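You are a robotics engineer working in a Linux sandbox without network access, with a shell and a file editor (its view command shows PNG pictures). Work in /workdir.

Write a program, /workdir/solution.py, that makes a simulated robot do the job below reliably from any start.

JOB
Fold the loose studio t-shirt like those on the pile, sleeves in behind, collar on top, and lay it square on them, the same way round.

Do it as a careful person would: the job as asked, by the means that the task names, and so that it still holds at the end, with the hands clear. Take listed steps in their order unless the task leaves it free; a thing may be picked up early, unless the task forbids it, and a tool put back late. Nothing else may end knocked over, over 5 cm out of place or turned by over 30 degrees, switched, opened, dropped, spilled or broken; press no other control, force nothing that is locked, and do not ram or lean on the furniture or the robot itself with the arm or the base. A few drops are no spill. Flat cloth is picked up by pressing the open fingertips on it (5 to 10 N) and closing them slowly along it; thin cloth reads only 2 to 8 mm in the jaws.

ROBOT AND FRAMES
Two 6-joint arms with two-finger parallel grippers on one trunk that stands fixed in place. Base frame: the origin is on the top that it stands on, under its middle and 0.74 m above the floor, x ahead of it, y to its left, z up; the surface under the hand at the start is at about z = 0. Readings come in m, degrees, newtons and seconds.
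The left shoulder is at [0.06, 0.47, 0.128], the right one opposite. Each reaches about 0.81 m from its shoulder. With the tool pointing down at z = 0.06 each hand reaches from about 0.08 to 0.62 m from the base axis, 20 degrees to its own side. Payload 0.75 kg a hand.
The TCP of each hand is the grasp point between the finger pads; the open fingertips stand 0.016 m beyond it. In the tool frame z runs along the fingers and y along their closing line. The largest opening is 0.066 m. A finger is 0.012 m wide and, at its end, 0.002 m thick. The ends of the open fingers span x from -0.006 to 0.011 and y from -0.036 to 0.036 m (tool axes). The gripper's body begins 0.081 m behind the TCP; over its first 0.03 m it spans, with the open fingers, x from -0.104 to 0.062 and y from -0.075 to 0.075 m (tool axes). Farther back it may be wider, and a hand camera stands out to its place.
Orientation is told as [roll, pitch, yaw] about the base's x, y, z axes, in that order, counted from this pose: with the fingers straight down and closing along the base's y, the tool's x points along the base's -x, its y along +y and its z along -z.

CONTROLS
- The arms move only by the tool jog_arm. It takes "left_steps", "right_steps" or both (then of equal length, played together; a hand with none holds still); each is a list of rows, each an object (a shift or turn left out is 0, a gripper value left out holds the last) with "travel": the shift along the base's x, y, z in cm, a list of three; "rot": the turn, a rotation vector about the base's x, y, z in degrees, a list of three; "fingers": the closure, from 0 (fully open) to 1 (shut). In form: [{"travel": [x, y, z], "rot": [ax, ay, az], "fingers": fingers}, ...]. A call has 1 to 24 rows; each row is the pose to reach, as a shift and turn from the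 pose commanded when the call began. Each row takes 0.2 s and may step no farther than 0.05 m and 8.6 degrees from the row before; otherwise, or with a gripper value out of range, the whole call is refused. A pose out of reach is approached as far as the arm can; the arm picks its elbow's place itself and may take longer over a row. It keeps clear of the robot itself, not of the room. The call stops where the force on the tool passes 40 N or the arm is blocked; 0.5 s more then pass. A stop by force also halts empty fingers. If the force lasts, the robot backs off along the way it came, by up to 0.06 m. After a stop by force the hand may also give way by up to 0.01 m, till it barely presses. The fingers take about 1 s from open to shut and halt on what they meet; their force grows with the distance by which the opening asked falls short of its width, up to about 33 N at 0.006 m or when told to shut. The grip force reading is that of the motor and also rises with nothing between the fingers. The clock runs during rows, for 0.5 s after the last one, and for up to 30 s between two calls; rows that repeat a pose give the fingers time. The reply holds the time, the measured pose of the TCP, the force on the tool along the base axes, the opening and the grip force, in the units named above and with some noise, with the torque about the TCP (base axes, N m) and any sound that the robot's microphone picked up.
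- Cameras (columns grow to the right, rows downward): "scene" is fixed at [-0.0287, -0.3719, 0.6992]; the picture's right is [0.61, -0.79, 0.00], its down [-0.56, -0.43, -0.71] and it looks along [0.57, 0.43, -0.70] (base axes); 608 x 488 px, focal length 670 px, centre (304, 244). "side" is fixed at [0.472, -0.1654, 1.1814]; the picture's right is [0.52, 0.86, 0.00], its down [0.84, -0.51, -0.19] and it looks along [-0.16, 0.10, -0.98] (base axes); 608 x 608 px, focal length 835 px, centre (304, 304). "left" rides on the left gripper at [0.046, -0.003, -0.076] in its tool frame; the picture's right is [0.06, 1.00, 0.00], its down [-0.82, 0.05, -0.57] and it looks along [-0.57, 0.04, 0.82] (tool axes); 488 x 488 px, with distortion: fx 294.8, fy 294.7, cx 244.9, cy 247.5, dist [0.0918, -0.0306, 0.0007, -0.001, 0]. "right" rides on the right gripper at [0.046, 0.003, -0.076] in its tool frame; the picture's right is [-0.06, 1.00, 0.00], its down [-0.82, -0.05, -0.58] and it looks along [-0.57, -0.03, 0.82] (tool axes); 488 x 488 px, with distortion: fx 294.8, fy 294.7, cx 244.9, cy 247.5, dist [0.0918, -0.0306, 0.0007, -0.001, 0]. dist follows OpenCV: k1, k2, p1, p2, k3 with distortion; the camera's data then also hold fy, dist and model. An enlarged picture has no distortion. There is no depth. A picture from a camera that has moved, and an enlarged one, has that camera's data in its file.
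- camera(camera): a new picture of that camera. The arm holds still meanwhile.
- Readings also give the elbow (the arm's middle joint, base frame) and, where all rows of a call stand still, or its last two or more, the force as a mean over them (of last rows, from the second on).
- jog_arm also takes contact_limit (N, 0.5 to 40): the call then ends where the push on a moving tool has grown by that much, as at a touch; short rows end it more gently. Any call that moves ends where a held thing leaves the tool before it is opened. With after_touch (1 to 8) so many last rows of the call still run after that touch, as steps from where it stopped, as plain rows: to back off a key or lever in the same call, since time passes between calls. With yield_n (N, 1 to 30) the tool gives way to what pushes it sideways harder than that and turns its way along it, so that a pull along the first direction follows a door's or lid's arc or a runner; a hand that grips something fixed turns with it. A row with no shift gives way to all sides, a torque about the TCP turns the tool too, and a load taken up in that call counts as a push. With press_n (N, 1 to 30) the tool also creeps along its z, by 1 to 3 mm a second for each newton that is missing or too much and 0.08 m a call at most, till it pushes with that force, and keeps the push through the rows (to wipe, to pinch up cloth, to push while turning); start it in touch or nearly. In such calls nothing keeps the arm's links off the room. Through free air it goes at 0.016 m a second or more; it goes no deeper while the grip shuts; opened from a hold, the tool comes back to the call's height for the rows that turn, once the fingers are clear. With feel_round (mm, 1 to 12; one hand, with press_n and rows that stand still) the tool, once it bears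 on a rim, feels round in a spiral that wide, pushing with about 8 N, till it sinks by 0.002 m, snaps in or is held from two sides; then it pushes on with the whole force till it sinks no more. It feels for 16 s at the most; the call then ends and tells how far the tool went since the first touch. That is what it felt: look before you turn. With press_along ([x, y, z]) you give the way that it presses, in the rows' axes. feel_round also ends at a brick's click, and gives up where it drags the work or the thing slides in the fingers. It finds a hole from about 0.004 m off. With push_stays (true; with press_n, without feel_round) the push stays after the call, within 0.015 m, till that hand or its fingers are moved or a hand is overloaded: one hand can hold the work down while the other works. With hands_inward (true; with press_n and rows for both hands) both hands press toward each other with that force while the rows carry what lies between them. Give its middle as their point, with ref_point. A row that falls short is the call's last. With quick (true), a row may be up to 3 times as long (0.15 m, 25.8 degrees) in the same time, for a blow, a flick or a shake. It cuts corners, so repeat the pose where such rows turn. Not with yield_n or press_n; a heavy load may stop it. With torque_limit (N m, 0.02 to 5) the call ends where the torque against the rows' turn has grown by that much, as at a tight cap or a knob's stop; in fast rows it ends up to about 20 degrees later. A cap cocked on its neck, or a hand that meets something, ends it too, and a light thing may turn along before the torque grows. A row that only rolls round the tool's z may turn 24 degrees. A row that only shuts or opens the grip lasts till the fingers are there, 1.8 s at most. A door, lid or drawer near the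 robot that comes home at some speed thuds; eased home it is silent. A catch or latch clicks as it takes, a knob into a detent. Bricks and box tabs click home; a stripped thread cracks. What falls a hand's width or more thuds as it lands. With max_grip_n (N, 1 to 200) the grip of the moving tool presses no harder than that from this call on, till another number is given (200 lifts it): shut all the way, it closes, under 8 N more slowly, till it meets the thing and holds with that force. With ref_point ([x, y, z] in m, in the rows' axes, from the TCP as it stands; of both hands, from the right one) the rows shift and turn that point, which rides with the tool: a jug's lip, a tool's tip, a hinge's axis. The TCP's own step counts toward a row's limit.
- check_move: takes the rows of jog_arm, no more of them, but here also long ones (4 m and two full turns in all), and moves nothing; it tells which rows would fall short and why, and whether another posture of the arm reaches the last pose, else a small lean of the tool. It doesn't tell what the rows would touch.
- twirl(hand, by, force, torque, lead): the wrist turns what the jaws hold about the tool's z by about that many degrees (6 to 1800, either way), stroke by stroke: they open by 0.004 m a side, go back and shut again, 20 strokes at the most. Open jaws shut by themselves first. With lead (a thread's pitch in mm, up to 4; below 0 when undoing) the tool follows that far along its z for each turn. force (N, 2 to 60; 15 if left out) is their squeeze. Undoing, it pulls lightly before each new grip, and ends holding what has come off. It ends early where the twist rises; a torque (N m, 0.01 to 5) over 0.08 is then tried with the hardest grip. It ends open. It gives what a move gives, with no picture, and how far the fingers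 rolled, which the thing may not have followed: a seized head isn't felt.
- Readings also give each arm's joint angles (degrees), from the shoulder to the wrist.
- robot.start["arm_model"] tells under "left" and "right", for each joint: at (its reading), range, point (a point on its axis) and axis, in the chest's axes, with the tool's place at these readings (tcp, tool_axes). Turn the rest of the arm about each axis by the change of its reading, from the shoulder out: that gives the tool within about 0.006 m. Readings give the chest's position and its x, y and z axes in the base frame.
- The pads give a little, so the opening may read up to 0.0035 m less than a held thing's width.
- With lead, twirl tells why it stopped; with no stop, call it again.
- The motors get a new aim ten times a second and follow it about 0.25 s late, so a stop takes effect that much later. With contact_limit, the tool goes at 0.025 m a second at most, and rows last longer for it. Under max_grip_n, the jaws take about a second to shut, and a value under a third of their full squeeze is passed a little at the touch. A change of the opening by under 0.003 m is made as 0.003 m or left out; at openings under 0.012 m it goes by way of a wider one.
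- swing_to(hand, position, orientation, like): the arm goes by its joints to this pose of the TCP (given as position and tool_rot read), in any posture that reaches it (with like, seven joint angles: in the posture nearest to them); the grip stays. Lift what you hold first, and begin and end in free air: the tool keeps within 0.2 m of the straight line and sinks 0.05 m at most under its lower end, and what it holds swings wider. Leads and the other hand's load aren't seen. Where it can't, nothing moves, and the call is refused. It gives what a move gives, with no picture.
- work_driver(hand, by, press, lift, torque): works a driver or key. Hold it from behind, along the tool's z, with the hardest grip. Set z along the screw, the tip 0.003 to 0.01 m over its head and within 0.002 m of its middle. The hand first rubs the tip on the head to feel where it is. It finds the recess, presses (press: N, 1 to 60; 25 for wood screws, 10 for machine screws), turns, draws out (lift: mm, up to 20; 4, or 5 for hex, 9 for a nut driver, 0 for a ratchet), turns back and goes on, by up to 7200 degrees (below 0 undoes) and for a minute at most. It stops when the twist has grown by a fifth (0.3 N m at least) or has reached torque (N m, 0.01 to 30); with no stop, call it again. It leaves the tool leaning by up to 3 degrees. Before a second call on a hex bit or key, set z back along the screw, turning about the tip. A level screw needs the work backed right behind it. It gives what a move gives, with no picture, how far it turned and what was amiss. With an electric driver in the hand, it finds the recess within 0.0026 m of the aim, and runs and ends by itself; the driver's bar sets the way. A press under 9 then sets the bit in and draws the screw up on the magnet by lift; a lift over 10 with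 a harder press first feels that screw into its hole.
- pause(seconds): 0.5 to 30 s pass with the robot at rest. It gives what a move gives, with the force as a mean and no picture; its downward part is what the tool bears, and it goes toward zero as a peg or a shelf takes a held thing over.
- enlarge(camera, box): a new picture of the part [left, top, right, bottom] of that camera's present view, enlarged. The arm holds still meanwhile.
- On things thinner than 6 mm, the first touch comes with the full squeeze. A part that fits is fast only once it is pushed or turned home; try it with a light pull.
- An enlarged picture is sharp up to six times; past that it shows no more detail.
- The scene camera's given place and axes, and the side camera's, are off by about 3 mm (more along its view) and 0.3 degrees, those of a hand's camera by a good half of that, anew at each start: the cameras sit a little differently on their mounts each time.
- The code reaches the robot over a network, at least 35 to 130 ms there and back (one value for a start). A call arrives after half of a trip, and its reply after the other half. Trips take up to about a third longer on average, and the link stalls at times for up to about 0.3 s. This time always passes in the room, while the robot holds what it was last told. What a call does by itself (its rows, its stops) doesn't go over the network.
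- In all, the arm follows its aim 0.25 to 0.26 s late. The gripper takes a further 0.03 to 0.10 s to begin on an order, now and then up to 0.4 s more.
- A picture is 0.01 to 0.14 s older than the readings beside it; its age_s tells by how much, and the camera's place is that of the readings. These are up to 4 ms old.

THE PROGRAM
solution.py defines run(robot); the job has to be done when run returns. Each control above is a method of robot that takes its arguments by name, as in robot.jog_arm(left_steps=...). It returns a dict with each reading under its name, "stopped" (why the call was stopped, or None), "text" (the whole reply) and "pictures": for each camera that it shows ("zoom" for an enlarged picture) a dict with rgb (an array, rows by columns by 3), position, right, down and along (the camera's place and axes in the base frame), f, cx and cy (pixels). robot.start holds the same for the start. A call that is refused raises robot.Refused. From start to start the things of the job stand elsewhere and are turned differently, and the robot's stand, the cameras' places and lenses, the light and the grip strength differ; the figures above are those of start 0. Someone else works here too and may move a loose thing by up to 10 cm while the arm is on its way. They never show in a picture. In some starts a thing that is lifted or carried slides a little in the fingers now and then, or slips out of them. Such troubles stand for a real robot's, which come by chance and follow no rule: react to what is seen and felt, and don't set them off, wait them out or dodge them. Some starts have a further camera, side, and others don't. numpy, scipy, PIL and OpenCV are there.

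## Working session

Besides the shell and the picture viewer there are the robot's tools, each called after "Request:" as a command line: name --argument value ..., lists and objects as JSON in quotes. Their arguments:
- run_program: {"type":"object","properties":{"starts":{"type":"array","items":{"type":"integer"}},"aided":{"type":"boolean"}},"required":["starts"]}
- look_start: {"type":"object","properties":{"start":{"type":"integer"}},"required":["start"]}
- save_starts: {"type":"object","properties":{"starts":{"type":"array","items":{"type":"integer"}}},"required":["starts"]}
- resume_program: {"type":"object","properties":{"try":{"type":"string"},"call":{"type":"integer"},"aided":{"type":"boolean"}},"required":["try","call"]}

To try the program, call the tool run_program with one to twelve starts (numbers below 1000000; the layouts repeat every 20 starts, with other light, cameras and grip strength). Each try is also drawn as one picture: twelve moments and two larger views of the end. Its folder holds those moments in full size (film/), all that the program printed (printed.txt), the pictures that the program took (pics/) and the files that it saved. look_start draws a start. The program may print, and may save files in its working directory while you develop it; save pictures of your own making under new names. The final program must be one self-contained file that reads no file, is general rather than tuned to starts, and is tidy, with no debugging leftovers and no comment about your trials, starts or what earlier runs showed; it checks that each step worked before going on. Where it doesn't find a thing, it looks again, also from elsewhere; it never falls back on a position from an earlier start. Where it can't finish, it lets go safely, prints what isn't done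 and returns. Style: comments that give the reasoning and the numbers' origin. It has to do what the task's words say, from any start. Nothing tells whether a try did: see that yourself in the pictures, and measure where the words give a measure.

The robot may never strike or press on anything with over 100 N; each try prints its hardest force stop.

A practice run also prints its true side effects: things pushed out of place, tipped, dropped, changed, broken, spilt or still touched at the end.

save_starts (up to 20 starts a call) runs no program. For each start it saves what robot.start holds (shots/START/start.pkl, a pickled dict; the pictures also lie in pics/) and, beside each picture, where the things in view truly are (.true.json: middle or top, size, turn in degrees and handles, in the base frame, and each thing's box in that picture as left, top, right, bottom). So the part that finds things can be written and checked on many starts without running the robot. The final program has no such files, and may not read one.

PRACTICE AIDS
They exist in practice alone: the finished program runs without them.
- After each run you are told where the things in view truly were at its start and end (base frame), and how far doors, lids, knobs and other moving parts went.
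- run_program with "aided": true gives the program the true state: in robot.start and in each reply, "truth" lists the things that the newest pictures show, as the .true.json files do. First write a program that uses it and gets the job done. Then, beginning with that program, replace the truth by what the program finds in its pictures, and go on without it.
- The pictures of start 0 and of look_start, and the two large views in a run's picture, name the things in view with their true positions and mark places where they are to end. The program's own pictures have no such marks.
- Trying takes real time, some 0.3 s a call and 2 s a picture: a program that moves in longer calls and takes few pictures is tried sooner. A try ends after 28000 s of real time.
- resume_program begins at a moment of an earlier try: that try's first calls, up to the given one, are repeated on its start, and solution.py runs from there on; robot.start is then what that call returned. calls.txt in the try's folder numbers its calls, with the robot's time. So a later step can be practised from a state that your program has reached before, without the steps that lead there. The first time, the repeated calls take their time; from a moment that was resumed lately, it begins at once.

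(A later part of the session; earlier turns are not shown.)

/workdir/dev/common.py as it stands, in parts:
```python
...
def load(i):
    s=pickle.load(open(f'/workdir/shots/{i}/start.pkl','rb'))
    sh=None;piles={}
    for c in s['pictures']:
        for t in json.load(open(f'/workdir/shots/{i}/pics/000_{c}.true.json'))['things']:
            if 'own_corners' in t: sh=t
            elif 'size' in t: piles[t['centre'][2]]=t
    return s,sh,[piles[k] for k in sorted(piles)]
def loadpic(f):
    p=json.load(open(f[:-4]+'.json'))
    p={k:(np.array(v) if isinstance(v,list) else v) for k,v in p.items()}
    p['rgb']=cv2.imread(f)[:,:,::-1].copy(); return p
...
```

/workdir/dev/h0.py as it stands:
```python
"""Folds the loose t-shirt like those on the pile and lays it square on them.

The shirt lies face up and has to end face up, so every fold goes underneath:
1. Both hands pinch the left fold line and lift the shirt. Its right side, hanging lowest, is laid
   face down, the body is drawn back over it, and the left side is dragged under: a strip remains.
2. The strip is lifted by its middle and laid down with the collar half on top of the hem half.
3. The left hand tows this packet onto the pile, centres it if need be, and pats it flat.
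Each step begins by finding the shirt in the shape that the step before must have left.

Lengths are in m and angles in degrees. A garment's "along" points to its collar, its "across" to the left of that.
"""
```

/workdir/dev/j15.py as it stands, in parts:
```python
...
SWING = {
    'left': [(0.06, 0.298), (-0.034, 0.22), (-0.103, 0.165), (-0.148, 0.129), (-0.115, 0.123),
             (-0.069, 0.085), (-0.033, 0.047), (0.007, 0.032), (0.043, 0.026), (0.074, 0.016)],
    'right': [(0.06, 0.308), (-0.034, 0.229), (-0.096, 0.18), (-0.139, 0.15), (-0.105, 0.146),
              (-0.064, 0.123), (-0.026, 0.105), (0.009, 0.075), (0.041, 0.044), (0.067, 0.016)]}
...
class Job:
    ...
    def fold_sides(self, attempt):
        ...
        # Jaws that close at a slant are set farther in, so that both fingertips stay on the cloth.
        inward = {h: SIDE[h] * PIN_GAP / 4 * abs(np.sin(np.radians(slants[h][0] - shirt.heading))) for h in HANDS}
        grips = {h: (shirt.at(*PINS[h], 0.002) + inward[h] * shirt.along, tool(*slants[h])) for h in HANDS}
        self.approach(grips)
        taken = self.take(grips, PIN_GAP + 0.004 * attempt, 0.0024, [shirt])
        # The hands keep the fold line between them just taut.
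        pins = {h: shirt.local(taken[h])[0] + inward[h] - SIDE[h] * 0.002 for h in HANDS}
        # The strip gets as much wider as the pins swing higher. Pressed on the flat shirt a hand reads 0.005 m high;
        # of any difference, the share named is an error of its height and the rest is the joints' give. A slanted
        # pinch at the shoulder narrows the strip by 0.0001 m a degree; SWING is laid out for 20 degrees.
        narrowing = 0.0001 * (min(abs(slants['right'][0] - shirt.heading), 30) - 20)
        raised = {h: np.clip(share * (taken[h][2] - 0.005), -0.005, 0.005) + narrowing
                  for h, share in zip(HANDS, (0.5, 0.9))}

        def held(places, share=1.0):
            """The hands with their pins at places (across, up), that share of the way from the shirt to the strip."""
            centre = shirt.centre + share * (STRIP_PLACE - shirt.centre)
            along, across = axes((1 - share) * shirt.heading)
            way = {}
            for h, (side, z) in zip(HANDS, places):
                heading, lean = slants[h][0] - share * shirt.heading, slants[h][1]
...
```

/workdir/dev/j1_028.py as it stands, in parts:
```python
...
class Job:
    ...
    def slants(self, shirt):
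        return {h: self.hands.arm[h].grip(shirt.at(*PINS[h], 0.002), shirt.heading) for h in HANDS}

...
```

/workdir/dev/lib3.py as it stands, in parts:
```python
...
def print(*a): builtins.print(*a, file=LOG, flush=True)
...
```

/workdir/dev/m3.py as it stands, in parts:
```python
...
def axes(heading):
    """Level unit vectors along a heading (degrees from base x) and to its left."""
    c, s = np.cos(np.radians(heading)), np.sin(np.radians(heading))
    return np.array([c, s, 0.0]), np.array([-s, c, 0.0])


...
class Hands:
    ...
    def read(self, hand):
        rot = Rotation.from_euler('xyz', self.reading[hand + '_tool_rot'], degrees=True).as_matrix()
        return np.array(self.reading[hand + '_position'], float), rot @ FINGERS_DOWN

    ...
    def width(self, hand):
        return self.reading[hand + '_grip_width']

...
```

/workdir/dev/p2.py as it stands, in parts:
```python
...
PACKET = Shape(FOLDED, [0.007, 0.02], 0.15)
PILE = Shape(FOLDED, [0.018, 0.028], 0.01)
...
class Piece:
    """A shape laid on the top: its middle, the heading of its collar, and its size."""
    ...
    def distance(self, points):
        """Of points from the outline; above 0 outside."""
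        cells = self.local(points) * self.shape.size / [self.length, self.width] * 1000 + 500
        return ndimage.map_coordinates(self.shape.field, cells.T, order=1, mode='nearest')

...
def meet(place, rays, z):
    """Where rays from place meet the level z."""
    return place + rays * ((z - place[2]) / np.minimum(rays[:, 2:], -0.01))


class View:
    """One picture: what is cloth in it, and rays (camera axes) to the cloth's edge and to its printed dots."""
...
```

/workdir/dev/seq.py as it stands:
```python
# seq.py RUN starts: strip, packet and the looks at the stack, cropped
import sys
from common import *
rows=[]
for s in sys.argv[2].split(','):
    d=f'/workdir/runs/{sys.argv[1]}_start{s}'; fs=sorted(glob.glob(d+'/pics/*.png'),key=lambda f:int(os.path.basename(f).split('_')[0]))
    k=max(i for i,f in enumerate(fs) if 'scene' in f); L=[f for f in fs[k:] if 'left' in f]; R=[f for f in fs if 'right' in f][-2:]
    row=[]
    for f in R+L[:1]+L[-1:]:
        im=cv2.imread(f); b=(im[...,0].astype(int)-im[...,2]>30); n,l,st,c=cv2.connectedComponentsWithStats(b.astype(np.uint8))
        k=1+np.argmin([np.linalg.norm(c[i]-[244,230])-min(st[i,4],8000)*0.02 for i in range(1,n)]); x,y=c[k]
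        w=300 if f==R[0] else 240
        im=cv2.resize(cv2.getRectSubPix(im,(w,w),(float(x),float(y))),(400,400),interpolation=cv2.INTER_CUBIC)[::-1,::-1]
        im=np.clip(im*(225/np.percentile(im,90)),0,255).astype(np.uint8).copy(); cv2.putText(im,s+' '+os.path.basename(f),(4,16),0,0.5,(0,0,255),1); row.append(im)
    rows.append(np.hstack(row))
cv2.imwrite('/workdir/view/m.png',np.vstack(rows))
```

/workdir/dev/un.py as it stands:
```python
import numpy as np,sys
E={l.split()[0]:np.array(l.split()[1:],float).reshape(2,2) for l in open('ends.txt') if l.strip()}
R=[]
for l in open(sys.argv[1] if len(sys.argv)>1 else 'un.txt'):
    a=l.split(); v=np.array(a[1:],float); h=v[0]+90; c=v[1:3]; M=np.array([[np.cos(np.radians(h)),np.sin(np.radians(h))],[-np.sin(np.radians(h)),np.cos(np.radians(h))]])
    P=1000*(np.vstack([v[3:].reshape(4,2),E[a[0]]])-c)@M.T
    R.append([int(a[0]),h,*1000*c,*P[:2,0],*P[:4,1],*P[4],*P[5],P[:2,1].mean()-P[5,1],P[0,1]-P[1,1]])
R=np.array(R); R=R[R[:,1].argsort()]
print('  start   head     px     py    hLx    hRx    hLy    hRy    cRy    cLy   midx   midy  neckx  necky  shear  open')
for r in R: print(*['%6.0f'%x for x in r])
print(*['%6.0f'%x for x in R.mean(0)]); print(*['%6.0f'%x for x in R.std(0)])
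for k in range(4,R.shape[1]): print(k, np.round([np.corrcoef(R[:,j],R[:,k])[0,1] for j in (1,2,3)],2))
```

```bash
cd /workdir/dev; python3 - <<'E'
s=open('j15.py').read()
def rep(a,b):
    global s
    assert s.count(a)==1,a; s=s.replace(a,b)
rep("""the rest is the joints' give. A slanted
        # pinch at the shoulder narrows the strip by 0.0001 m a degree; SWING is laid out for 20 degrees.
        narrowing = 0.0001 * (min(abs(slants['right'][0] - shirt.heading), 30) - 20)
        raised = {h: np.clip(share * (taken[h][2] - 0.005), -0.005, 0.005) + narrowing
""","""the rest is the joints' give. SWING is
        # laid out for a shoulder pinched at a slant of 30 degrees; a square pinch leaves 0.003 m more width.
        surplus = np.interp(abs(slants['right'][0] - shirt.heading), [0, 30], [0.003, 0])
        raised = {h: np.clip(share * (taken[h][2] - 0.005), -0.005, 0.005) - surplus
""")
open('j15.py','w').write(s)
E
cat > sp.py <<'E'
import importlib.util
from common import *
spec=importlib.util.spec_from_file_location('sol','/workdir/dev/final_082.py'); S=importlib.util.module_from_spec(spec); spec.loader.exec_module(S)
out=[]
for d in sorted(glob.glob('/workdir/runs/08[1-4]_start*')+glob.glob('/workdir/runs/07[89]_start*')):
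    f=sorted(glob.glob(d+'/pics/*right.png'),key=lambda f:int(os.path.basename(f).split('_')[0]))[-1]
    v=S.View('right',loadpic(f),None); p=S.meet(v.place,v.edge@v.axes.T,0.013)
    t=load(int(d.split('start')[1])%20)[2][-1]; pile=S.Piece(S.PILE,[*t['centre'][:2],(t['yaw']+180)%180-90,*S.PILE.size]); pk=S.Piece(S.PACKET,[0.34,-0.055,0,*S.PACKET.size])
    p=p[(pk.distance(p)<0.07)&(pk.distance(p)<pile.distance(p))]
    out.append((int(1000*min(np.ptp(p@S.axes(h)[1]) for h in range(-6,22,3))),int(1000*np.ptp(p[:,1])),d.split('/')[-1]))
print(sorted(out)[::-1][:10], sorted(out)[len(out)//2])
E
OMP_NUM_THREADS=1 python3 sp.py; ./mk.sh h0.py m3.py p2.py j15.py dbg1.py; OMP_NUM_THREADS=1 timeout 200 python3 fake2.py 2 5 15 18 2>&1 | tail -8 | cut -c1-200; ./mk.sh h0.py m3.py p2.py j15.py; awk 'length>120' ../solution.py | wc -l; cp ../solution.py cand_085.py; grep -n -B1 -A7 'The strip gets' ../solution.py
```

```text
[(244, 250, '084_start497122'), (220, 222, '084_start831515'), (218, 239, '079_start259304'), (197, 228, '081_start8072'), (196, 225, '081_start8030'), (193, 217, '081_start8096'), (192, 195, '083_start390109'), (192, 192, '084_start619370'), (191, 231, '079_start693716'), (191, 204, '083_start634582')] (179, 181, '084_start386000')
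built
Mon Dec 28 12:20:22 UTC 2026
2 114
5 108
15 112
   drawn [-0.015  0.037] 4
18 127
built
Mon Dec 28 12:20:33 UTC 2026
0
784-        pins = {h: shirt.local(taken[h])[0] + inward[h] - SIDE[h] * 0.002 for h in HANDS}
785:        # The strip gets as much wider as the pins swing higher. Pressed on the flat shirt a hand reads 0.005 m high;
786-        # of any difference, the share named is an error of its height and the rest is the joints' give. SWING is
787-        # laid out for a shoulder pinched at a slant of 30 degrees; a square pinch leaves 0.003 m more width.
788-        surplus = np.interp(abs(slants['right'][0] - shirt.heading), [0, 30], [0.003, 0])
789-        raised = {h: np.clip(share * (taken[h][2] - 0.005), -0.005, 0.005) - surplus
790-                  for h, share in zip(HANDS, (0.5, 0.9))}
791-
792-        def held(places, share=1.0):
```

Request:
run_program --starts '[8202,8235,8246,8253,8262,8275,8287,8304,8325,8340,8357,8369]'

```text
start 8202: the program ran to its end; ended at 130 s after 84 calls; force stops 0; side effects: none; picture: runs/085_start8202/film.png
truly, at the start (base frame, m): blue studio t-shirt middle [0.302, -0.11, 0.002], its own corners (two of the hem, then the upper outer ends) [[0.106, 0.053, 0.002], [0.088, -0.248, 0.002], [0.388, -0.346, 0.003], [0.417, 0.113, 0.003]], the middle of its top edge [0.482, -0.121, 0.002], 100% lying open; folded blue t-shirt middle [0.308, 0.332, 0.03], turned -111.0 degrees; folded blue t-shirt middle [0.307, 0.323, 0.01], turned -113.0 degrees
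truly, at the end (base frame, m): blue studio t-shirt middle [0.308, 0.334, 0.053], its own corners (two of the hem, then the upper outer ends) [[0.428, 0.343, 0.055], [0.4, 0.27, 0.05], [0.332, 0.363, 0.056], [0.326, 0.289, 0.054]], the middle of its top edge [0.388, 0.305, 0.048], 27% lying open; folded blue t-shirt middle [0.308, 0.332, 0.03], turned -111.0 degrees; folded blue t-shirt middle [0.307, 0.323, 0.01], turned -113.0 degrees

start 8235: the program ran to its end; ended at 127 s after 84 calls; force stops 0; side effects: none; picture: runs/085_start8235/film.png
truly, at the start (base frame, m): blue studio t-shirt middle [0.349, -0.095, 0.002], its own corners (two of the hem, then the upper outer ends) [[0.143, 0.054, 0.002], [0.145, -0.247, 0.002], [0.452, -0.324, 0.003], [0.448, 0.136, 0.003]], the middle of its top edge [0.529, -0.093, 0.002], 100% lying open; folded blue t-shirt middle [0.355, 0.353, 0.03], turned -117.0 degrees; folded blue t-shirt middle [0.352, 0.344, 0.01], turned -119.0 degrees
truly, at the end (base frame, m): blue studio t-shirt middle [0.353, 0.358, 0.052], its own corners (two of the hem, then the upper outer ends) [[0.45, 0.329, 0.059], [0.43, 0.271, 0.052], [0.369, 0.408, 0.06], [0.373, 0.313, 0.053]], the middle of its top edge [0.429, 0.319, 0.065], 28% lying open; folded blue t-shirt middle [0.355, 0.353, 0.03], turned -117.0 degrees; folded blue t-shirt middle [0.352, 0.344, 0.01], turned -119.0 degrees

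start 8246: the program ran to its end; ended at 138 s after 84 calls; force stops 0; side effects: none; picture: runs/085_start8246/film.png
truly, at the start (base frame, m): blue studio t-shirt middle [0.32, -0.099, 0.002], its own corners (two of the hem, then the upper outer ends) [[0.107, 0.04, 0.002], [0.124, -0.261, 0.003], [0.434, -0.323, 0.003], [0.407, 0.137, 0.003]], the middle of its top edge [0.5, -0.088, 0.002], 100% lying open; folded blue t-shirt middle [0.148, 0.265, 0.03], turned -81.0 degrees; folded blue t-shirt middle [0.155, 0.263, 0.01], turned -84.0 degrees
truly, at the end (base frame, m): blue studio t-shirt middle [0.145, 0.271, 0.054], its own corners (two of the hem, then the upper outer ends) [[0.244, 0.298, 0.055], [0.252, 0.229, 0.051], [0.155, 0.308, 0.058], [0.186, 0.237, 0.064]], the middle of its top edge [0.236, 0.267, 0.058], 25% lying open; folded blue t-shirt middle [0.148, 0.265, 0.03], turned -81.0 degrees; folded blue t-shirt middle [0.155, 0.263, 0.01], turned -84.0 degrees

start 8253: the program ran to its end; ended at 156 s after 106 calls; force stops 0; side effects: none; picture: runs/085_start8253/film.png
truly, at the start (base frame, m): blue studio t-shirt middle [0.398, -0.153, 0.002], its own corners (two of the hem, then the upper outer ends) [[0.187, -0.01, 0.002], [0.199, -0.311, 0.002], [0.507, -0.379, 0.003], [0.49, 0.081, 0.003]], the middle of its top edge [0.578, -0.146, 0.002], 100% lying open; folded blue t-shirt middle [0.223, 0.242, 0.03], turned -113.0 degrees; folded blue t-shirt middle [0.222, 0.233, 0.01], turned -116.0 degrees
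truly, at the end (base frame, m): blue studio t-shirt middle [0.205, 0.249, 0.053], its own corners (two of the hem, then the upper outer ends) [[0.31, 0.216, 0.064], [0.281, 0.159, 0.052], [0.236, 0.3, 0.061], [0.214, 0.197, 0.056]], the middle of its top edge [0.282, 0.211, 0.063], 27% lying open; folded blue t-shirt middle [0.223, 0.242, 0.03], turned -113.0 degrees; folded blue t-shirt middle [0.222, 0.233, 0.01], turned -116.0 degrees

start 8262: the program ran to its end; ended at 143 s after 96 calls; force stops 0; side effects: none; picture: runs/085_start8262/film.png
truly, at the start (base frame, m): blue studio t-shirt middle [0.302, -0.11, 0.002], its own corners (two of the hem, then the upper outer ends) [[0.106, 0.053, 0.002], [0.088, -0.248, 0.002], [0.388, -0.346, 0.003], [0.417, 0.113, 0.003]], the middle of its top edge [0.482, -0.121, 0.002], 100% lying open; folded blue t-shirt middle [0.308, 0.332, 0.03], turned -111.0 degrees; folded blue t-shirt middle [0.307, 0.323, 0.01], turned -113.0 degrees
truly, at the end (base frame, m): blue studio t-shirt middle [0.3, 0.333, 0.055], its own corners (two of the hem, then the upper outer ends) [[0.4, 0.322, 0.058], [0.387, 0.263, 0.05], [0.318, 0.382, 0.059], [0.329, 0.295, 0.066]], the middle of its top edge [0.383, 0.305, 0.066], 25% lying open; folded blue t-shirt middle [0.308, 0.332, 0.03], turned -111.0 degrees; folded blue t-shirt middle [0.307, 0.323, 0.01], turned -113.0 degrees

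start 8275: the program ran to its end; ended at 121 s after 84 calls; force stops 0; side effects: none; picture: runs/085_start8275/film.png
truly, at the start (base frame, m): blue studio t-shirt middle [0.349, -0.095, 0.002], its own corners (two of the hem, then the upper outer ends) [[0.143, 0.054, 0.002], [0.145, -0.247, 0.002], [0.452, -0.324, 0.003], [0.448, 0.136, 0.003]], the middle of its top edge [0.529, -0.093, 0.002], 100% lying open; folded blue t-shirt middle [0.355, 0.353, 0.03], turned -117.0 degrees; folded blue t-shirt middle [0.352, 0.344, 0.01], turned -119.0 degrees
truly, at the end (base frame, m): blue studio t-shirt middle [0.346, 0.363, 0.052], its own corners (two of the hem, then the upper outer ends) [[0.467, 0.361, 0.053], [0.42, 0.279, 0.051], [0.363, 0.403, 0.06], [0.355, 0.314, 0.054]], the middle of its top edge [0.425, 0.32, 0.047], 29% lying open; folded blue t-shirt middle [0.355, 0.353, 0.03], turned -117.0 degrees; folded blue t-shirt middle [0.352, 0.344, 0.01], turned -119.0 degrees

start 8287: the program ran to its end; ended at 146 s after 106 calls; force stops 0; side effects: none; picture: runs/085_start8287/film.png
truly, at the start (base frame, m): blue studio t-shirt middle [0.412, -0.194, 0.002], its own corners (two of the hem, then the upper outer ends) [[0.19, -0.07, 0.002], [0.227, -0.369, 0.002], [0.54, -0.41, 0.003], [0.483, 0.046, 0.003]], the middle of its top edge [0.591, -0.172, 0.002], 100% lying open; folded blue t-shirt middle [0.419, 0.239, 0.03], turned -92.0 degrees; folded blue t-shirt middle [0.425, 0.232, 0.01], turned -95.0 degrees
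truly, at the end (base frame, m): blue studio t-shirt middle [0.411, 0.234, 0.052], its own corners (two of the hem, then the upper outer ends) [[0.511, 0.263, 0.051], [0.516, 0.176, 0.049], [0.425, 0.291, 0.052], [0.432, 0.183, 0.056]], the middle of its top edge [0.5, 0.238, 0.048], 27% lying open; folded blue t-shirt middle [0.419, 0.241, 0.03], turned -92.0 degrees; folded blue t-shirt middle [0.425, 0.233, 0.01], turned -95.0 degrees

start 8304: the program ran to its end; ended at 118 s after 84 calls; force stops 0; side effects: none; picture: runs/085_start8304/film.png
truly, at the start (base frame, m): blue studio t-shirt middle [0.379, -0.144, 0.002], its own corners (two of the hem, then the upper outer ends) [[0.163, -0.008, 0.002], [0.185, -0.309, 0.002], [0.496, -0.366, 0.003], [0.463, 0.093, 0.003]], the middle of its top edge [0.558, -0.13, 0.002], 100% lying open; folded blue t-shirt middle [0.168, 0.162, 0.03], turned -70.0 degrees; folded blue t-shirt middle [0.175, 0.161, 0.01], turned -73.0 degrees
truly, at the end (base frame, m): blue studio t-shirt middle [0.159, 0.162, 0.053], its own corners (two of the hem, then the upper outer ends) [[0.248, 0.219, 0.054], [0.268, 0.176, 0.053], [0.145, 0.223, 0.054], [0.206, 0.127, 0.055]], the middle of its top edge [0.245, 0.19, 0.057], 26% lying open; folded blue t-shirt middle [0.168, 0.162, 0.03], turned -70.0 degrees; folded blue t-shirt middle [0.175, 0.161, 0.01], turned -73.0 degrees

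start 8325: the program ran to its end; ended at 123 s after 82 calls; force stops 0; side effects: none; picture: runs/085_start8325/film.png
truly, at the start (base frame, m): blue studio t-shirt middle [0.42, -0.084, 0.002], its own corners (two of the hem, then the upper outer ends) [[0.2, 0.045, 0.002], [0.232, -0.255, 0.002], [0.544, -0.302, 0.003], [0.496, 0.156, 0.003]], the middle of its top edge [0.599, -0.065, 0.002], 100% lying open; folded blue t-shirt middle [0.248, 0.261, 0.03], turned -86.0 degrees; folded blue t-shirt middle [0.255, 0.255, 0.01], turned -89.0 degrees
truly, at the end (base frame, m): blue studio t-shirt middle [0.238, 0.264, 0.053], its own corners (two of the hem, then the upper outer ends) [[0.338, 0.326, 0.044], [0.35, 0.239, 0.05], [0.243, 0.326, 0.059], [0.27, 0.209, 0.054]], the middle of its top edge [0.326, 0.25, 0.05], 26% lying open; folded blue t-shirt middle [0.248, 0.261, 0.03], turned -86.0 degrees; folded blue t-shirt middle [0.255, 0.255, 0.01], turned -89.0 degrees

start 8340: the program ran to its end; ended at 154 s after 106 calls; force stops 0; side effects: none; picture: runs/085_start8340/film.png
truly, at the start (base frame, m): blue studio t-shirt middle [0.431, -0.164, 0.002], its own corners (two of the hem, then the upper outer ends) [[0.192, -0.079, 0.002], [0.279, -0.367, 0.002], [0.595, -0.355, 0.003], [0.462, 0.086, 0.003]], the middle of its top edge [0.604, -0.112, 0.002], 100% lying open; folded blue t-shirt middle [0.231, 0.238, 0.03], turned -111.0 degrees; folded blue t-shirt middle [0.231, 0.229, 0.01], turned -114.0 degrees
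truly, at the end (base frame, m): blue studio t-shirt middle [0.223, 0.237, 0.054], its own corners (two of the hem, then the upper outer ends) [[0.324, 0.218, 0.062], [0.311, 0.179, 0.054], [0.259, 0.285, 0.057], [0.243, 0.183, 0.055]], the middle of its top edge [0.303, 0.197, 0.057], 25% lying open; folded blue t-shirt middle [0.231, 0.238, 0.03], turned -111.0 degrees; folded blue t-shirt middle [0.231, 0.229, 0.01], turned -114.0 degrees

start 8357: the program ran to its end; ended at 123 s after 84 calls; force stops 0; side effects: none; picture: runs/085_start8357/film.png
truly, at the start (base frame, m): blue studio t-shirt middle [0.423, -0.089, 0.002], its own corners (two of the hem, then the upper outer ends) [[0.201, 0.035, 0.002], [0.237, -0.263, 0.002], [0.551, -0.306, 0.003], [0.495, 0.151, 0.003]], the middle of its top edge [0.602, -0.068, 0.002], 100% lying open; folded blue t-shirt middle [0.307, 0.305, 0.03], turned -94.0 degrees; folded blue t-shirt middle [0.312, 0.298, 0.01], turned -96.0 degrees
truly, at the end (base frame, m): blue studio t-shirt middle [0.295, 0.304, 0.052], its own corners (two of the hem, then the upper outer ends) [[0.399, 0.367, 0.043], [0.398, 0.253, 0.05], [0.316, 0.356, 0.061], [0.323, 0.25, 0.055]], the middle of its top edge [0.383, 0.277, 0.048], 27% lying open; folded blue t-shirt middle [0.307, 0.305, 0.03], turned -94.0 degrees; folded blue t-shirt middle [0.312, 0.298, 0.01], turned -96.0 degrees

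start 8369: the program ran to its end; ended at 163 s after 106 calls; force stops 0; side effects: none; picture: runs/085_start8369/film.png
truly, at the start (base frame, m): blue studio t-shirt middle [0.426, -0.149, 0.002], its own corners (two of the hem, then the upper outer ends) [[0.196, -0.039, 0.002], [0.252, -0.335, 0.002], [0.568, -0.357, 0.003], [0.482, 0.096, 0.003]], the middle of its top edge [0.603, -0.116, 0.002], 100% lying open; folded blue t-shirt middle [0.37, 0.262, 0.03], turned -85.0 degrees; folded blue t-shirt middle [0.377, 0.257, 0.01], turned -87.0 degrees
truly, at the end (base frame, m): blue studio t-shirt middle [0.367, 0.26, 0.052], its own corners (two of the hem, then the upper outer ends) [[0.467, 0.292, 0.05], [0.476, 0.215, 0.048], [0.37, 0.32, 0.055], [0.405, 0.213, 0.056]], the middle of its top edge [0.456, 0.269, 0.048], 27% lying open; folded blue t-shirt middle [0.37, 0.262, 0.03], turned -85.0 degrees; folded blue t-shirt middle [0.377, 0.257, 0.01], turned -87.0 degrees
```

```bash
cd /workdir/dev; cat >> ends.txt <<'E'
8202 0.308 0.334 0.388 0.305
8235 0.353 0.358 0.429 0.319
8246 0.145 0.271 0.236 0.267
8253 0.205 0.249 0.282 0.211
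8262 0.3 0.333 0.383 0.305
8275 0.346 0.363 0.425 0.32
8287 0.411 0.234 0.5 0.238
8304 0.159 0.162 0.245 0.19
8325 0.238 0.264 0.326 0.25
8340 0.223 0.237 0.303 0.197
8357 0.295 0.304 0.383 0.277
8369 0.367 0.26 0.456 0.269
E
cat > un85.txt <<'E'
8202 -111 0.308 0.332 0.428 0.343 0.4 0.27 0.332 0.363 0.326 0.289
8235 -117 0.355 0.353 0.45 0.329 0.43 0.271 0.369 0.408 0.373 0.313
8246 -81 0.148 0.265 0.244 0.298 0.252 0.229 0.155 0.308 0.186 0.237
8253 -113 0.223 0.242 0.31 0.216 0.281 0.159 0.236 0.3 0.214 0.197
8262 -111 0.308 0.332 0.4 0.322 0.387 0.263 0.318 0.382 0.329 0.295
8275 -117 0.355 0.353 0.467 0.361 0.42 0.279 0.363 0.403 0.355 0.314
8287 -92 0.419 0.241 0.511 0.263 0.516 0.176 0.425 0.291 0.432 0.183
8304 -70 0.168 0.162 0.248 0.219 0.268 0.176 0.145 0.223 0.206 0.127
8325 -86 0.248 0.261 0.338 0.326 0.35 0.239 0.243 0.326 0.27 0.209
8340 -111 0.231 0.238 0.324 0.218 0.311 0.179 0.259 0.285 0.243 0.183
8357 -94 0.307 0.305 0.399 0.367 0.398 0.253 0.316 0.356 0.323 0.25
8369 -85 0.37 0.262 0.467 0.292 0.476 0.215 0.37 0.32 0.405 0.213
E
python3 un.py un85.txt | head -15; cat ../runs/085_*/printed.txt; OMP_NUM_THREADS=1 python3 uv.py 085 8202,8235,8246,8253,8262,8275,8287,8304,8325,8340,8357,8369
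```

```text
  start   head     px     py    hLx    hRx    hLy    hRy    cRy    cLy   midx   midy  neckx  necky  shear  open
  8235    -27    355    353     96    104     22    -39     55    -27     -4      4     81      3    -12     61
  8275    -27    355    353     96     92     58    -36     48    -35    -13      5     77      2      8     94
  8253    -23    223    242     90     86     10    -54     58    -45    -19     -1     66     -5    -16     64
  8202    -21    308    332    108    108     53    -25     38    -34     -1      2     84      3     11     78
  8262    -21    308    332     89     98     24    -36     50    -27     -8     -2     80      2     -8     60
  8340    -21    231    238     94     96     15    -26     54    -47     -7     -4     82    -12      7     41
  8357     -4    307    305     87     94     68    -46     52    -54    -12     -2     78    -23     34    114
  8287     -2    419    241     91     99     25    -62     50    -58     -8     -7     81     -0    -18     87
  8325      4    248    261     94    100     59    -29     65    -53    -10      4     77    -16     31     88
  8369      5    370    262     99    102     21    -56     58    -52     -3     -2     86     -1    -17     77
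  8246      9    148    265    100     97     18    -52     41    -34     -2      6     87    -12     -5     69
  8304     20    168    162     95     99     26    -21     65    -46     -8      3     82     -0      3     47
  8288     -9    287    279     95     98     33    -40     53    -43     -8      1     80     -5      1     73
    50     15     80     55      5      6     19     13      8     10      5      4      5      8     17     20
8202 outline back/front/left/right [-94 103  92 -94] true middle, neck [[-1, 2], [84, 3]]
8235 outline back/front/left/right [-101   96   89  -96] true middle, neck [[-4, 4], [81, 3]]
8246 outline back/front/left/right [-88  99  83 -84] true middle, neck [[-2, 6], [87, -12]]
8253 outline back/front/left/right [ -94   90   90 -101] true middle, neck [[-19, -1], [66, -5]]
8262 outline back/front/left/right [-99  93  74 -98] true middle, neck [[-8, -2], [80, 2]]
8275 outline back/front/left/right [-104   88   94  -97] true middle, neck [[-13, 5], [77, 2]]
8287 outline back/front/left/right [-98  90  82 -95] true middle, neck [[-8, -5], [81, 2]]
8304 outline back/front/left/right [-91  95  87 -77] true middle, neck [[-8, 3], [82, 0]]
8325 outline back/front/left/right [-94  87  92 -81] true middle, neck [[-10, 4], [77, -16]]
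8340 outline back/front/left/right [-87  95  83 -90] true middle, neck [[-7, -4], [82, -12]]
8357 outline back/front/left/right [-92  92  90 -95] true middle, neck [[-12, -2], [78, -23]]
8369 outline back/front/left/right [-94  95  79 -91] true middle, neck [[-3, -2], [86, -1]]
```

View /workdir/view/m.png

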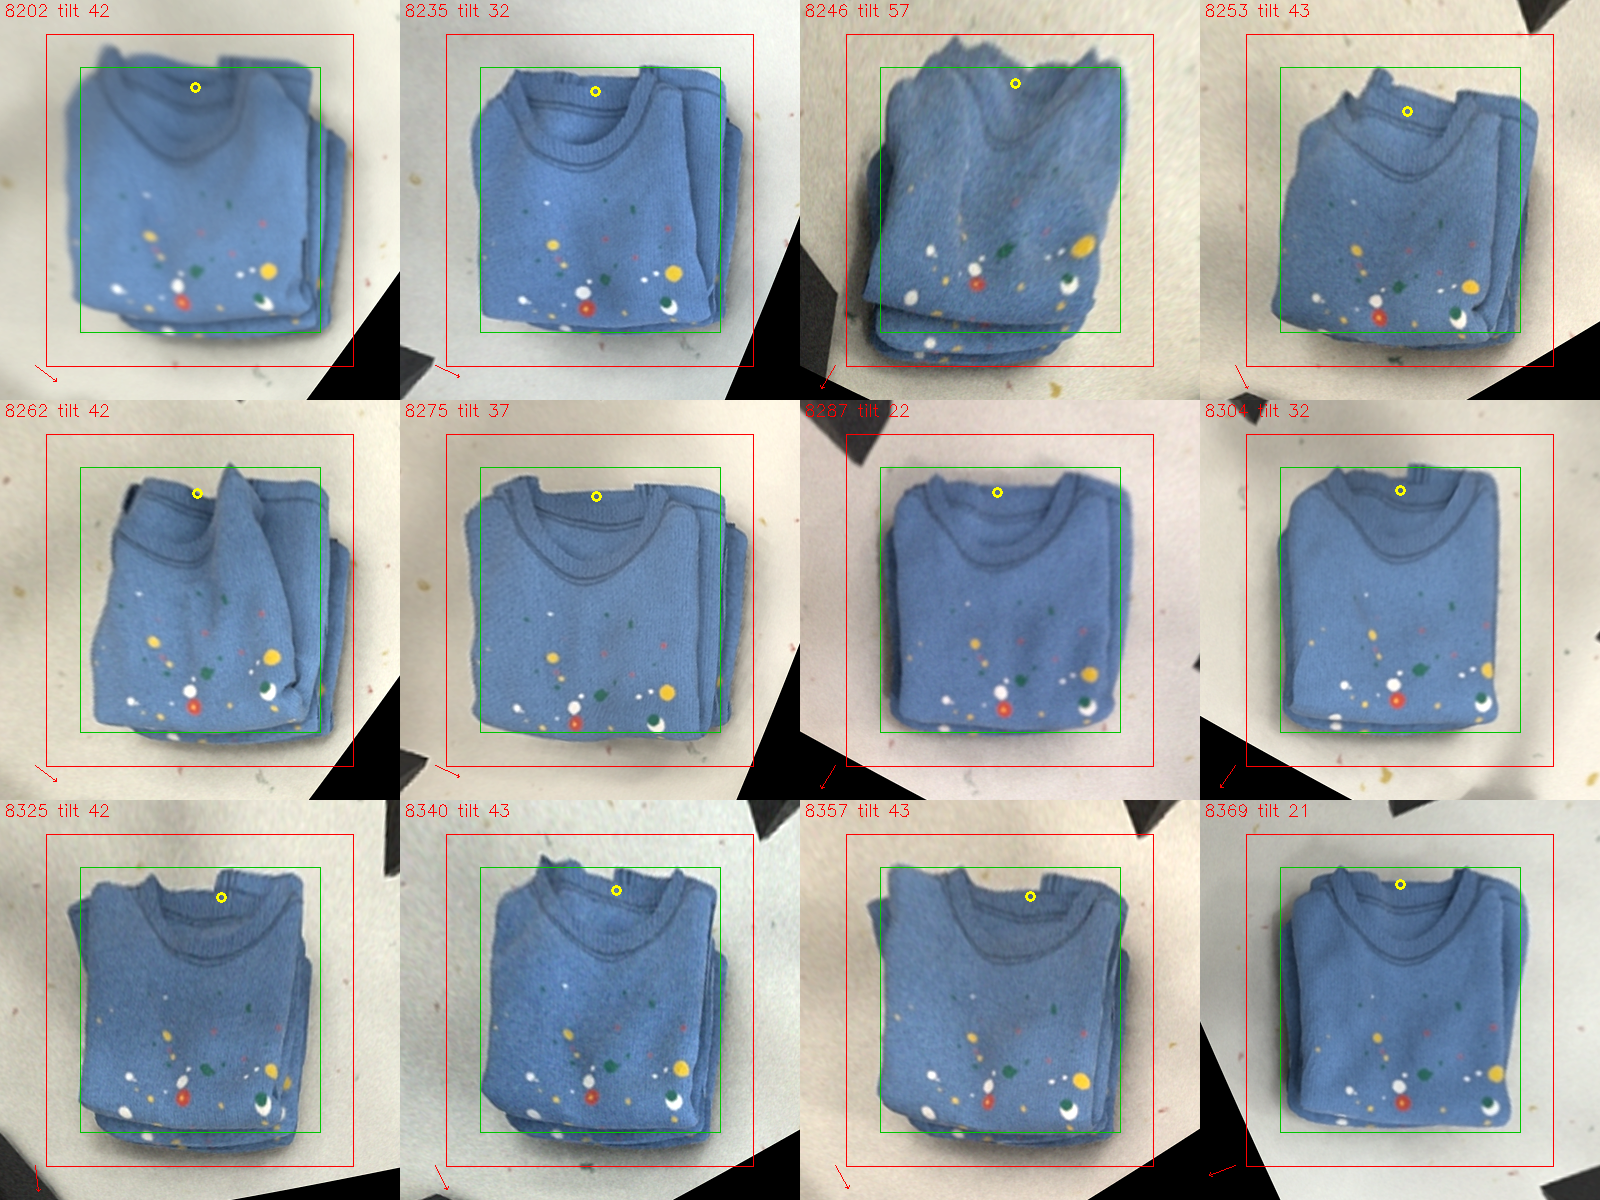

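```bash
cd /workdir/dev; cp cand_085.py final_085.py; OMP_NUM_THREADS=1 python3 seq.py 085 8262,8246,8357; cmp final_085.py ../solution.py && echo same; grep -c "" ../solution.py; grep -n -i -E "open\(|pickle|truth|debug|trial|start [0-9]|import " ../solution.py
```

```text
same
947
12:import cv2
13:import numpy as np
14:from scipy import ndimage, optimize
15:from scipy.spatial.transform import Rotation
```

View /workdir/view/m.png

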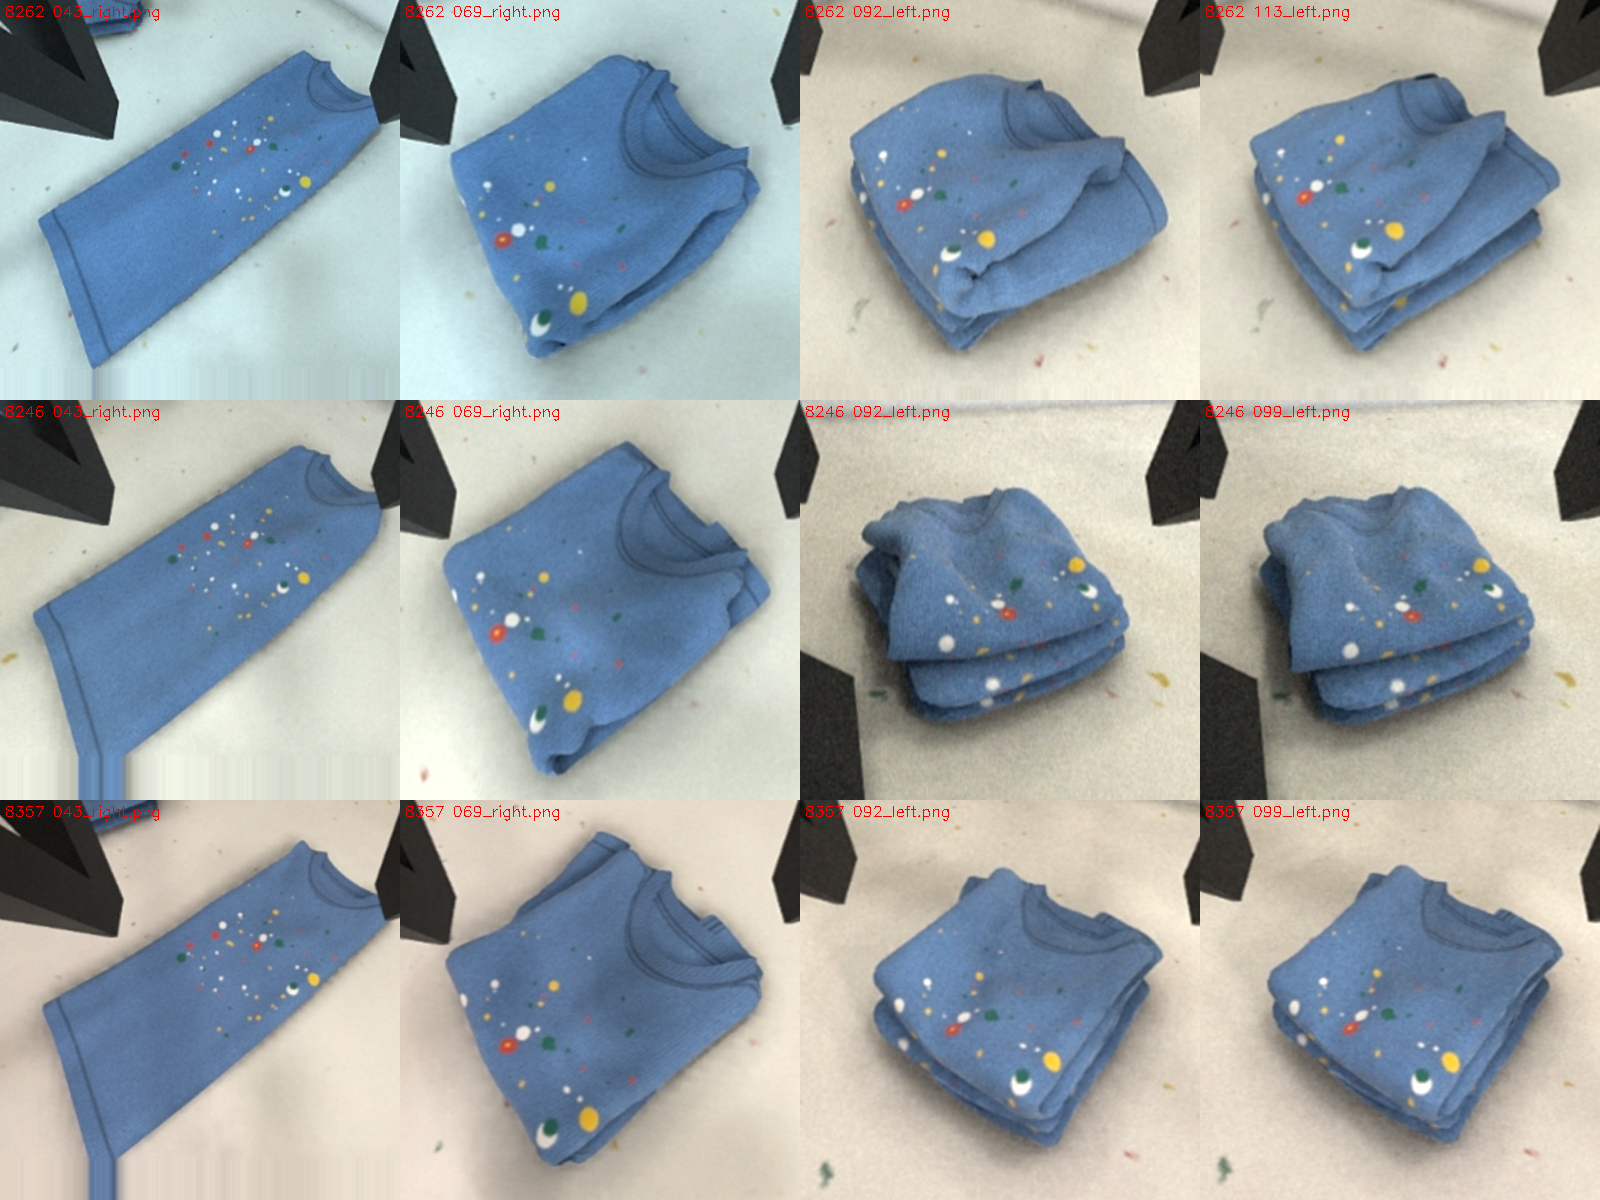

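Request:
run_program --starts '[8201,8223,8248,8270,8291,8312,8334,8356,8378,8399]'

```text
start 8201: the program ran to its end; ended at 129 s after 84 calls; force stops 0; side effects: none; picture: runs/086_start8201/film.png
truly, at the start (base frame, m): blue studio t-shirt middle [0.427, -0.1, 0.002], its own corners (two of the hem, then the upper outer ends) [[0.212, 0.036, 0.002], [0.233, -0.264, 0.003], [0.544, -0.322, 0.003], [0.512, 0.137, 0.003]], the middle of its top edge [0.607, -0.087, 0.002], 100% lying open; folded blue t-shirt middle [0.249, 0.219, 0.03], turned -107.0 degrees; folded blue t-shirt middle [0.249, 0.21, 0.01], turned -110.0 degrees
truly, at the end (base frame, m): blue studio t-shirt middle [0.239, 0.231, 0.052], its own corners (two of the hem, then the upper outer ends) [[0.357, 0.251, 0.056], [0.339, 0.163, 0.05], [0.254, 0.293, 0.051], [0.257, 0.177, 0.055]], the middle of its top edge [0.317, 0.209, 0.046], 27% lying open; folded blue t-shirt middle [0.249, 0.219, 0.03], turned -107.0 degrees; folded blue t-shirt middle [0.249, 0.21, 0.01], turned -110.0 degrees

start 8223: the program ran to its end; ended at 130 s after 82 calls; force stops 0; side effects: none; picture: runs/086_start8223/film.png
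truly, at the start (base frame, m): blue studio t-shirt middle [0.431, -0.099, 0.002], its own corners (two of the hem, then the upper outer ends) [[0.215, 0.037, 0.002], [0.237, -0.264, 0.002], [0.548, -0.321, 0.003], [0.515, 0.138, 0.003]], the middle of its top edge [0.61, -0.085, 0.002], 100% lying open; folded blue t-shirt middle [0.255, 0.233, 0.03], turned -102.0 degrees; folded blue t-shirt middle [0.257, 0.225, 0.01], turned -104.0 degrees
truly, at the end (base frame, m): blue studio t-shirt middle [0.244, 0.238, 0.052], its own corners (two of the hem, then the upper outer ends) [[0.345, 0.255, 0.052], [0.34, 0.173, 0.052], [0.265, 0.288, 0.058], [0.269, 0.196, 0.064]], the middle of its top edge [0.333, 0.228, 0.048], 28% lying open; folded blue t-shirt middle [0.255, 0.233, 0.03], turned -102.0 degrees; folded blue t-shirt middle [0.257, 0.225, 0.01], turned -104.0 degrees

start 8248: the program ran to its end; ended at 134 s after 84 calls; force stops 0; side effects: none; picture: runs/086_start8248/film.png
truly, at the start (base frame, m): blue studio t-shirt middle [0.369, -0.095, 0.002], its own corners (two of the hem, then the upper outer ends) [[0.148, 0.03, 0.002], [0.183, -0.269, 0.002], [0.496, -0.312, 0.003], [0.442, 0.145, 0.003]], the middle of its top edge [0.548, -0.074, 0.002], 100% lying open; folded blue t-shirt middle [0.274, 0.321, 0.03], turned -95.0 degrees; folded blue t-shirt middle [0.279, 0.314, 0.01], turned -97.0 degrees
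truly, at the end (base frame, m): blue studio t-shirt middle [0.265, 0.318, 0.053], its own corners (two of the hem, then the upper outer ends) [[0.37, 0.323, 0.058], [0.361, 0.27, 0.051], [0.277, 0.362, 0.062], [0.291, 0.28, 0.061]], the middle of its top edge [0.352, 0.304, 0.047], 26% lying open; folded blue t-shirt middle [0.274, 0.321, 0.03], turned -95.0 degrees; folded blue t-shirt middle [0.279, 0.314, 0.01], turned -97.0 degrees

start 8270: the program ran to its end; ended at 167 s after 106 calls; force stops 0; side effects: none; picture: runs/086_start8270/film.png
truly, at the start (base frame, m): blue studio t-shirt middle [0.42, -0.146, 0.002], its own corners (two of the hem, then the upper outer ends) [[0.193, -0.032, 0.002], [0.242, -0.328, 0.002], [0.557, -0.357, 0.003], [0.481, 0.097, 0.003]], the middle of its top edge [0.597, -0.116, 0.002], 100% lying open; folded blue t-shirt middle [0.24, 0.257, 0.03], turned -55.0 degrees; folded blue t-shirt middle [0.247, 0.251, 0.01], turned -58.0 degrees
truly, at the end (base frame, m): blue studio t-shirt middle [0.236, 0.248, 0.053], its own corners (two of the hem, then the upper outer ends) [[0.3, 0.347, 0.06], [0.334, 0.297, 0.05], [0.199, 0.303, 0.054], [0.291, 0.238, 0.057]], the middle of its top edge [0.306, 0.301, 0.049], 26% lying open; folded blue t-shirt middle [0.24, 0.257, 0.03], turned -55.0 degrees; folded blue t-shirt middle [0.247, 0.251, 0.01], turned -58.0 degrees

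start 8291: the program ran to its end; ended at 161 s after 106 calls; force stops 0; side effects: none; picture: runs/086_start8291/film.png
truly, at the start (base frame, m): blue studio t-shirt middle [0.427, -0.15, 0.002], its own corners (two of the hem, then the upper outer ends) [[0.212, -0.014, 0.002], [0.233, -0.314, 0.003], [0.544, -0.372, 0.003], [0.512, 0.087, 0.003]], the middle of its top edge [0.607, -0.137, 0.002], 100% lying open; folded blue t-shirt middle [0.325, 0.23, 0.03], turned -65.0 degrees; folded blue t-shirt middle [0.332, 0.229, 0.01], turned -67.0 degrees
truly, at the end (base frame, m): blue studio t-shirt middle [0.317, 0.233, 0.053], its own corners (two of the hem, then the upper outer ends) [[0.397, 0.29, 0.058], [0.435, 0.227, 0.053], [0.302, 0.281, 0.063], [0.372, 0.215, 0.054]], the middle of its top edge [0.393, 0.281, 0.048], 26% lying open; folded blue t-shirt middle [0.325, 0.23, 0.03], turned -65.0 degrees; folded blue t-shirt middle [0.332, 0.229, 0.01], turned -67.0 degrees

start 8312: the program ran to its end; ended at 156 s after 104 calls; force stops 0; side effects: none; picture: runs/086_start8312/film.png
truly, at the start (base frame, m): blue studio t-shirt middle [0.37, -0.194, 0.002], its own corners (two of the hem, then the upper outer ends) [[0.149, -0.068, 0.002], [0.183, -0.368, 0.002], [0.496, -0.411, 0.003], [0.444, 0.046, 0.003]], the middle of its top edge [0.549, -0.174, 0.002], 100% lying open; folded blue t-shirt middle [0.264, 0.213, 0.03], turned -59.0 degrees; folded blue t-shirt middle [0.271, 0.21, 0.01], turned -62.0 degrees
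truly, at the end (base frame, m): blue studio t-shirt middle [0.256, 0.203, 0.053], its own corners (two of the hem, then the upper outer ends) [[0.315, 0.305, 0.045], [0.361, 0.222, 0.053], [0.27, 0.236, 0.046], [0.306, 0.225, 0.047]], the middle of its top edge [0.335, 0.247, 0.052], 28% lying open; folded blue t-shirt middle [0.256, 0.228, 0.03], turned -60.0 degrees; folded blue t-shirt middle [0.269, 0.214, 0.01], turned -62.0 degrees

start 8334: the program ran to its end; ended at 136 s after 84 calls; force stops 0; side effects: none; picture: runs/086_start8334/film.png
truly, at the start (base frame, m): blue studio t-shirt middle [0.392, -0.082, 0.002], its own corners (two of the hem, then the upper outer ends) [[0.174, 0.05, 0.002], [0.201, -0.25, 0.002], [0.513, -0.302, 0.003], [0.471, 0.157, 0.003]], the middle of its top edge [0.571, -0.065, 0.002], 100% lying open; folded blue t-shirt middle [0.196, 0.229, 0.03], turned -86.0 degrees; folded blue t-shirt middle [0.203, 0.223, 0.01], turned -89.0 degrees
truly, at the end (base frame, m): blue studio t-shirt middle [0.185, 0.233, 0.053], its own corners (two of the hem, then the upper outer ends) [[0.286, 0.271, 0.051], [0.291, 0.181, 0.052], [0.186, 0.277, 0.053], [0.241, 0.214, 0.048]], the middle of its top edge [0.273, 0.226, 0.049], 28% lying open; folded blue t-shirt middle [0.196, 0.229, 0.03], turned -86.0 degrees; folded blue t-shirt middle [0.203, 0.223, 0.01], turned -89.0 degrees; measuring jug middle [0.538, -0.72, 0.243], turned -90.0 degrees

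start 8356: the program ran to its end; ended at 128 s after 84 calls; force stops 0; side effects: none; picture: runs/086_start8356/film.png
truly, at the start (base frame, m): blue studio t-shirt middle [0.35, -0.132, 0.002], its own corners (two of the hem, then the upper outer ends) [[0.133, 0.002, 0.002], [0.158, -0.298, 0.002], [0.469, -0.353, 0.003], [0.432, 0.106, 0.003]], the middle of its top edge [0.529, -0.117, 0.002], 100% lying open; folded blue t-shirt middle [0.325, 0.286, 0.03], turned -68.0 degrees; folded blue t-shirt middle [0.332, 0.287, 0.01], turned -70.0 degrees
truly, at the end (base frame, m): blue studio t-shirt middle [0.312, 0.287, 0.053], its own corners (two of the hem, then the upper outer ends) [[0.387, 0.395, 0.048], [0.437, 0.278, 0.051], [0.294, 0.348, 0.059], [0.356, 0.257, 0.055]], the middle of its top edge [0.395, 0.294, 0.049], 27% lying open; folded blue t-shirt middle [0.325, 0.286, 0.03], turned -68.0 degrees; folded blue t-shirt middle [0.332, 0.287, 0.01], turned -70.0 degrees

start 8378: the program ran to its end; ended at 146 s after 104 calls; force stops 0; side effects: none; picture: runs/086_start8378/film.png
truly, at the start (base frame, m): blue studio t-shirt middle [0.457, -0.147, 0.002], its own corners (two of the hem, then the upper outer ends) [[0.243, -0.009, 0.002], [0.262, -0.31, 0.002], [0.572, -0.37, 0.003], [0.543, 0.089, 0.003]], the middle of its top edge [0.637, -0.135, 0.002], 100% lying open; folded blue t-shirt middle [0.277, 0.237, 0.03], turned -95.0 degrees; folded blue t-shirt middle [0.282, 0.23, 0.01], turned -97.0 degrees
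truly, at the end (base frame, m): blue studio t-shirt middle [0.265, 0.237, 0.053], its own corners (two of the hem, then the upper outer ends) [[0.369, 0.25, 0.053], [0.365, 0.186, 0.051], [0.286, 0.289, 0.058], [0.299, 0.194, 0.064]], the middle of its top edge [0.357, 0.231, 0.053], 27% lying open; folded blue t-shirt middle [0.277, 0.237, 0.03], turned -95.0 degrees; folded blue t-shirt middle [0.282, 0.23, 0.01], turned -97.0 degrees

start 8399: the program ran to its end; ended at 164 s after 104 calls; force stops 0; side effects: none; picture: runs/086_start8399/film.png
truly, at the start (base frame, m): blue studio t-shirt middle [0.433, -0.141, 0.002], its own corners (two of the hem, then the upper outer ends) [[0.216, -0.007, 0.002], [0.241, -0.307, 0.002], [0.552, -0.362, 0.003], [0.515, 0.097, 0.003]], the middle of its top edge [0.612, -0.126, 0.002], 100% lying open; folded blue t-shirt middle [0.299, 0.262, 0.03], turned -84.0 degrees; folded blue t-shirt middle [0.306, 0.259, 0.01], turned -87.0 degrees
truly, at the end (base frame, m): blue studio t-shirt middle [0.285, 0.26, 0.053], its own corners (two of the hem, then the upper outer ends) [[0.382, 0.35, 0.059], [0.402, 0.224, 0.05], [0.288, 0.32, 0.06], [0.322, 0.218, 0.054]], the middle of its top edge [0.369, 0.256, 0.046], 29% lying open; folded blue t-shirt middle [0.299, 0.262, 0.03], turned -84.0 degrees; folded blue t-shirt middle [0.306, 0.259, 0.01], turned -87.0 degrees
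```

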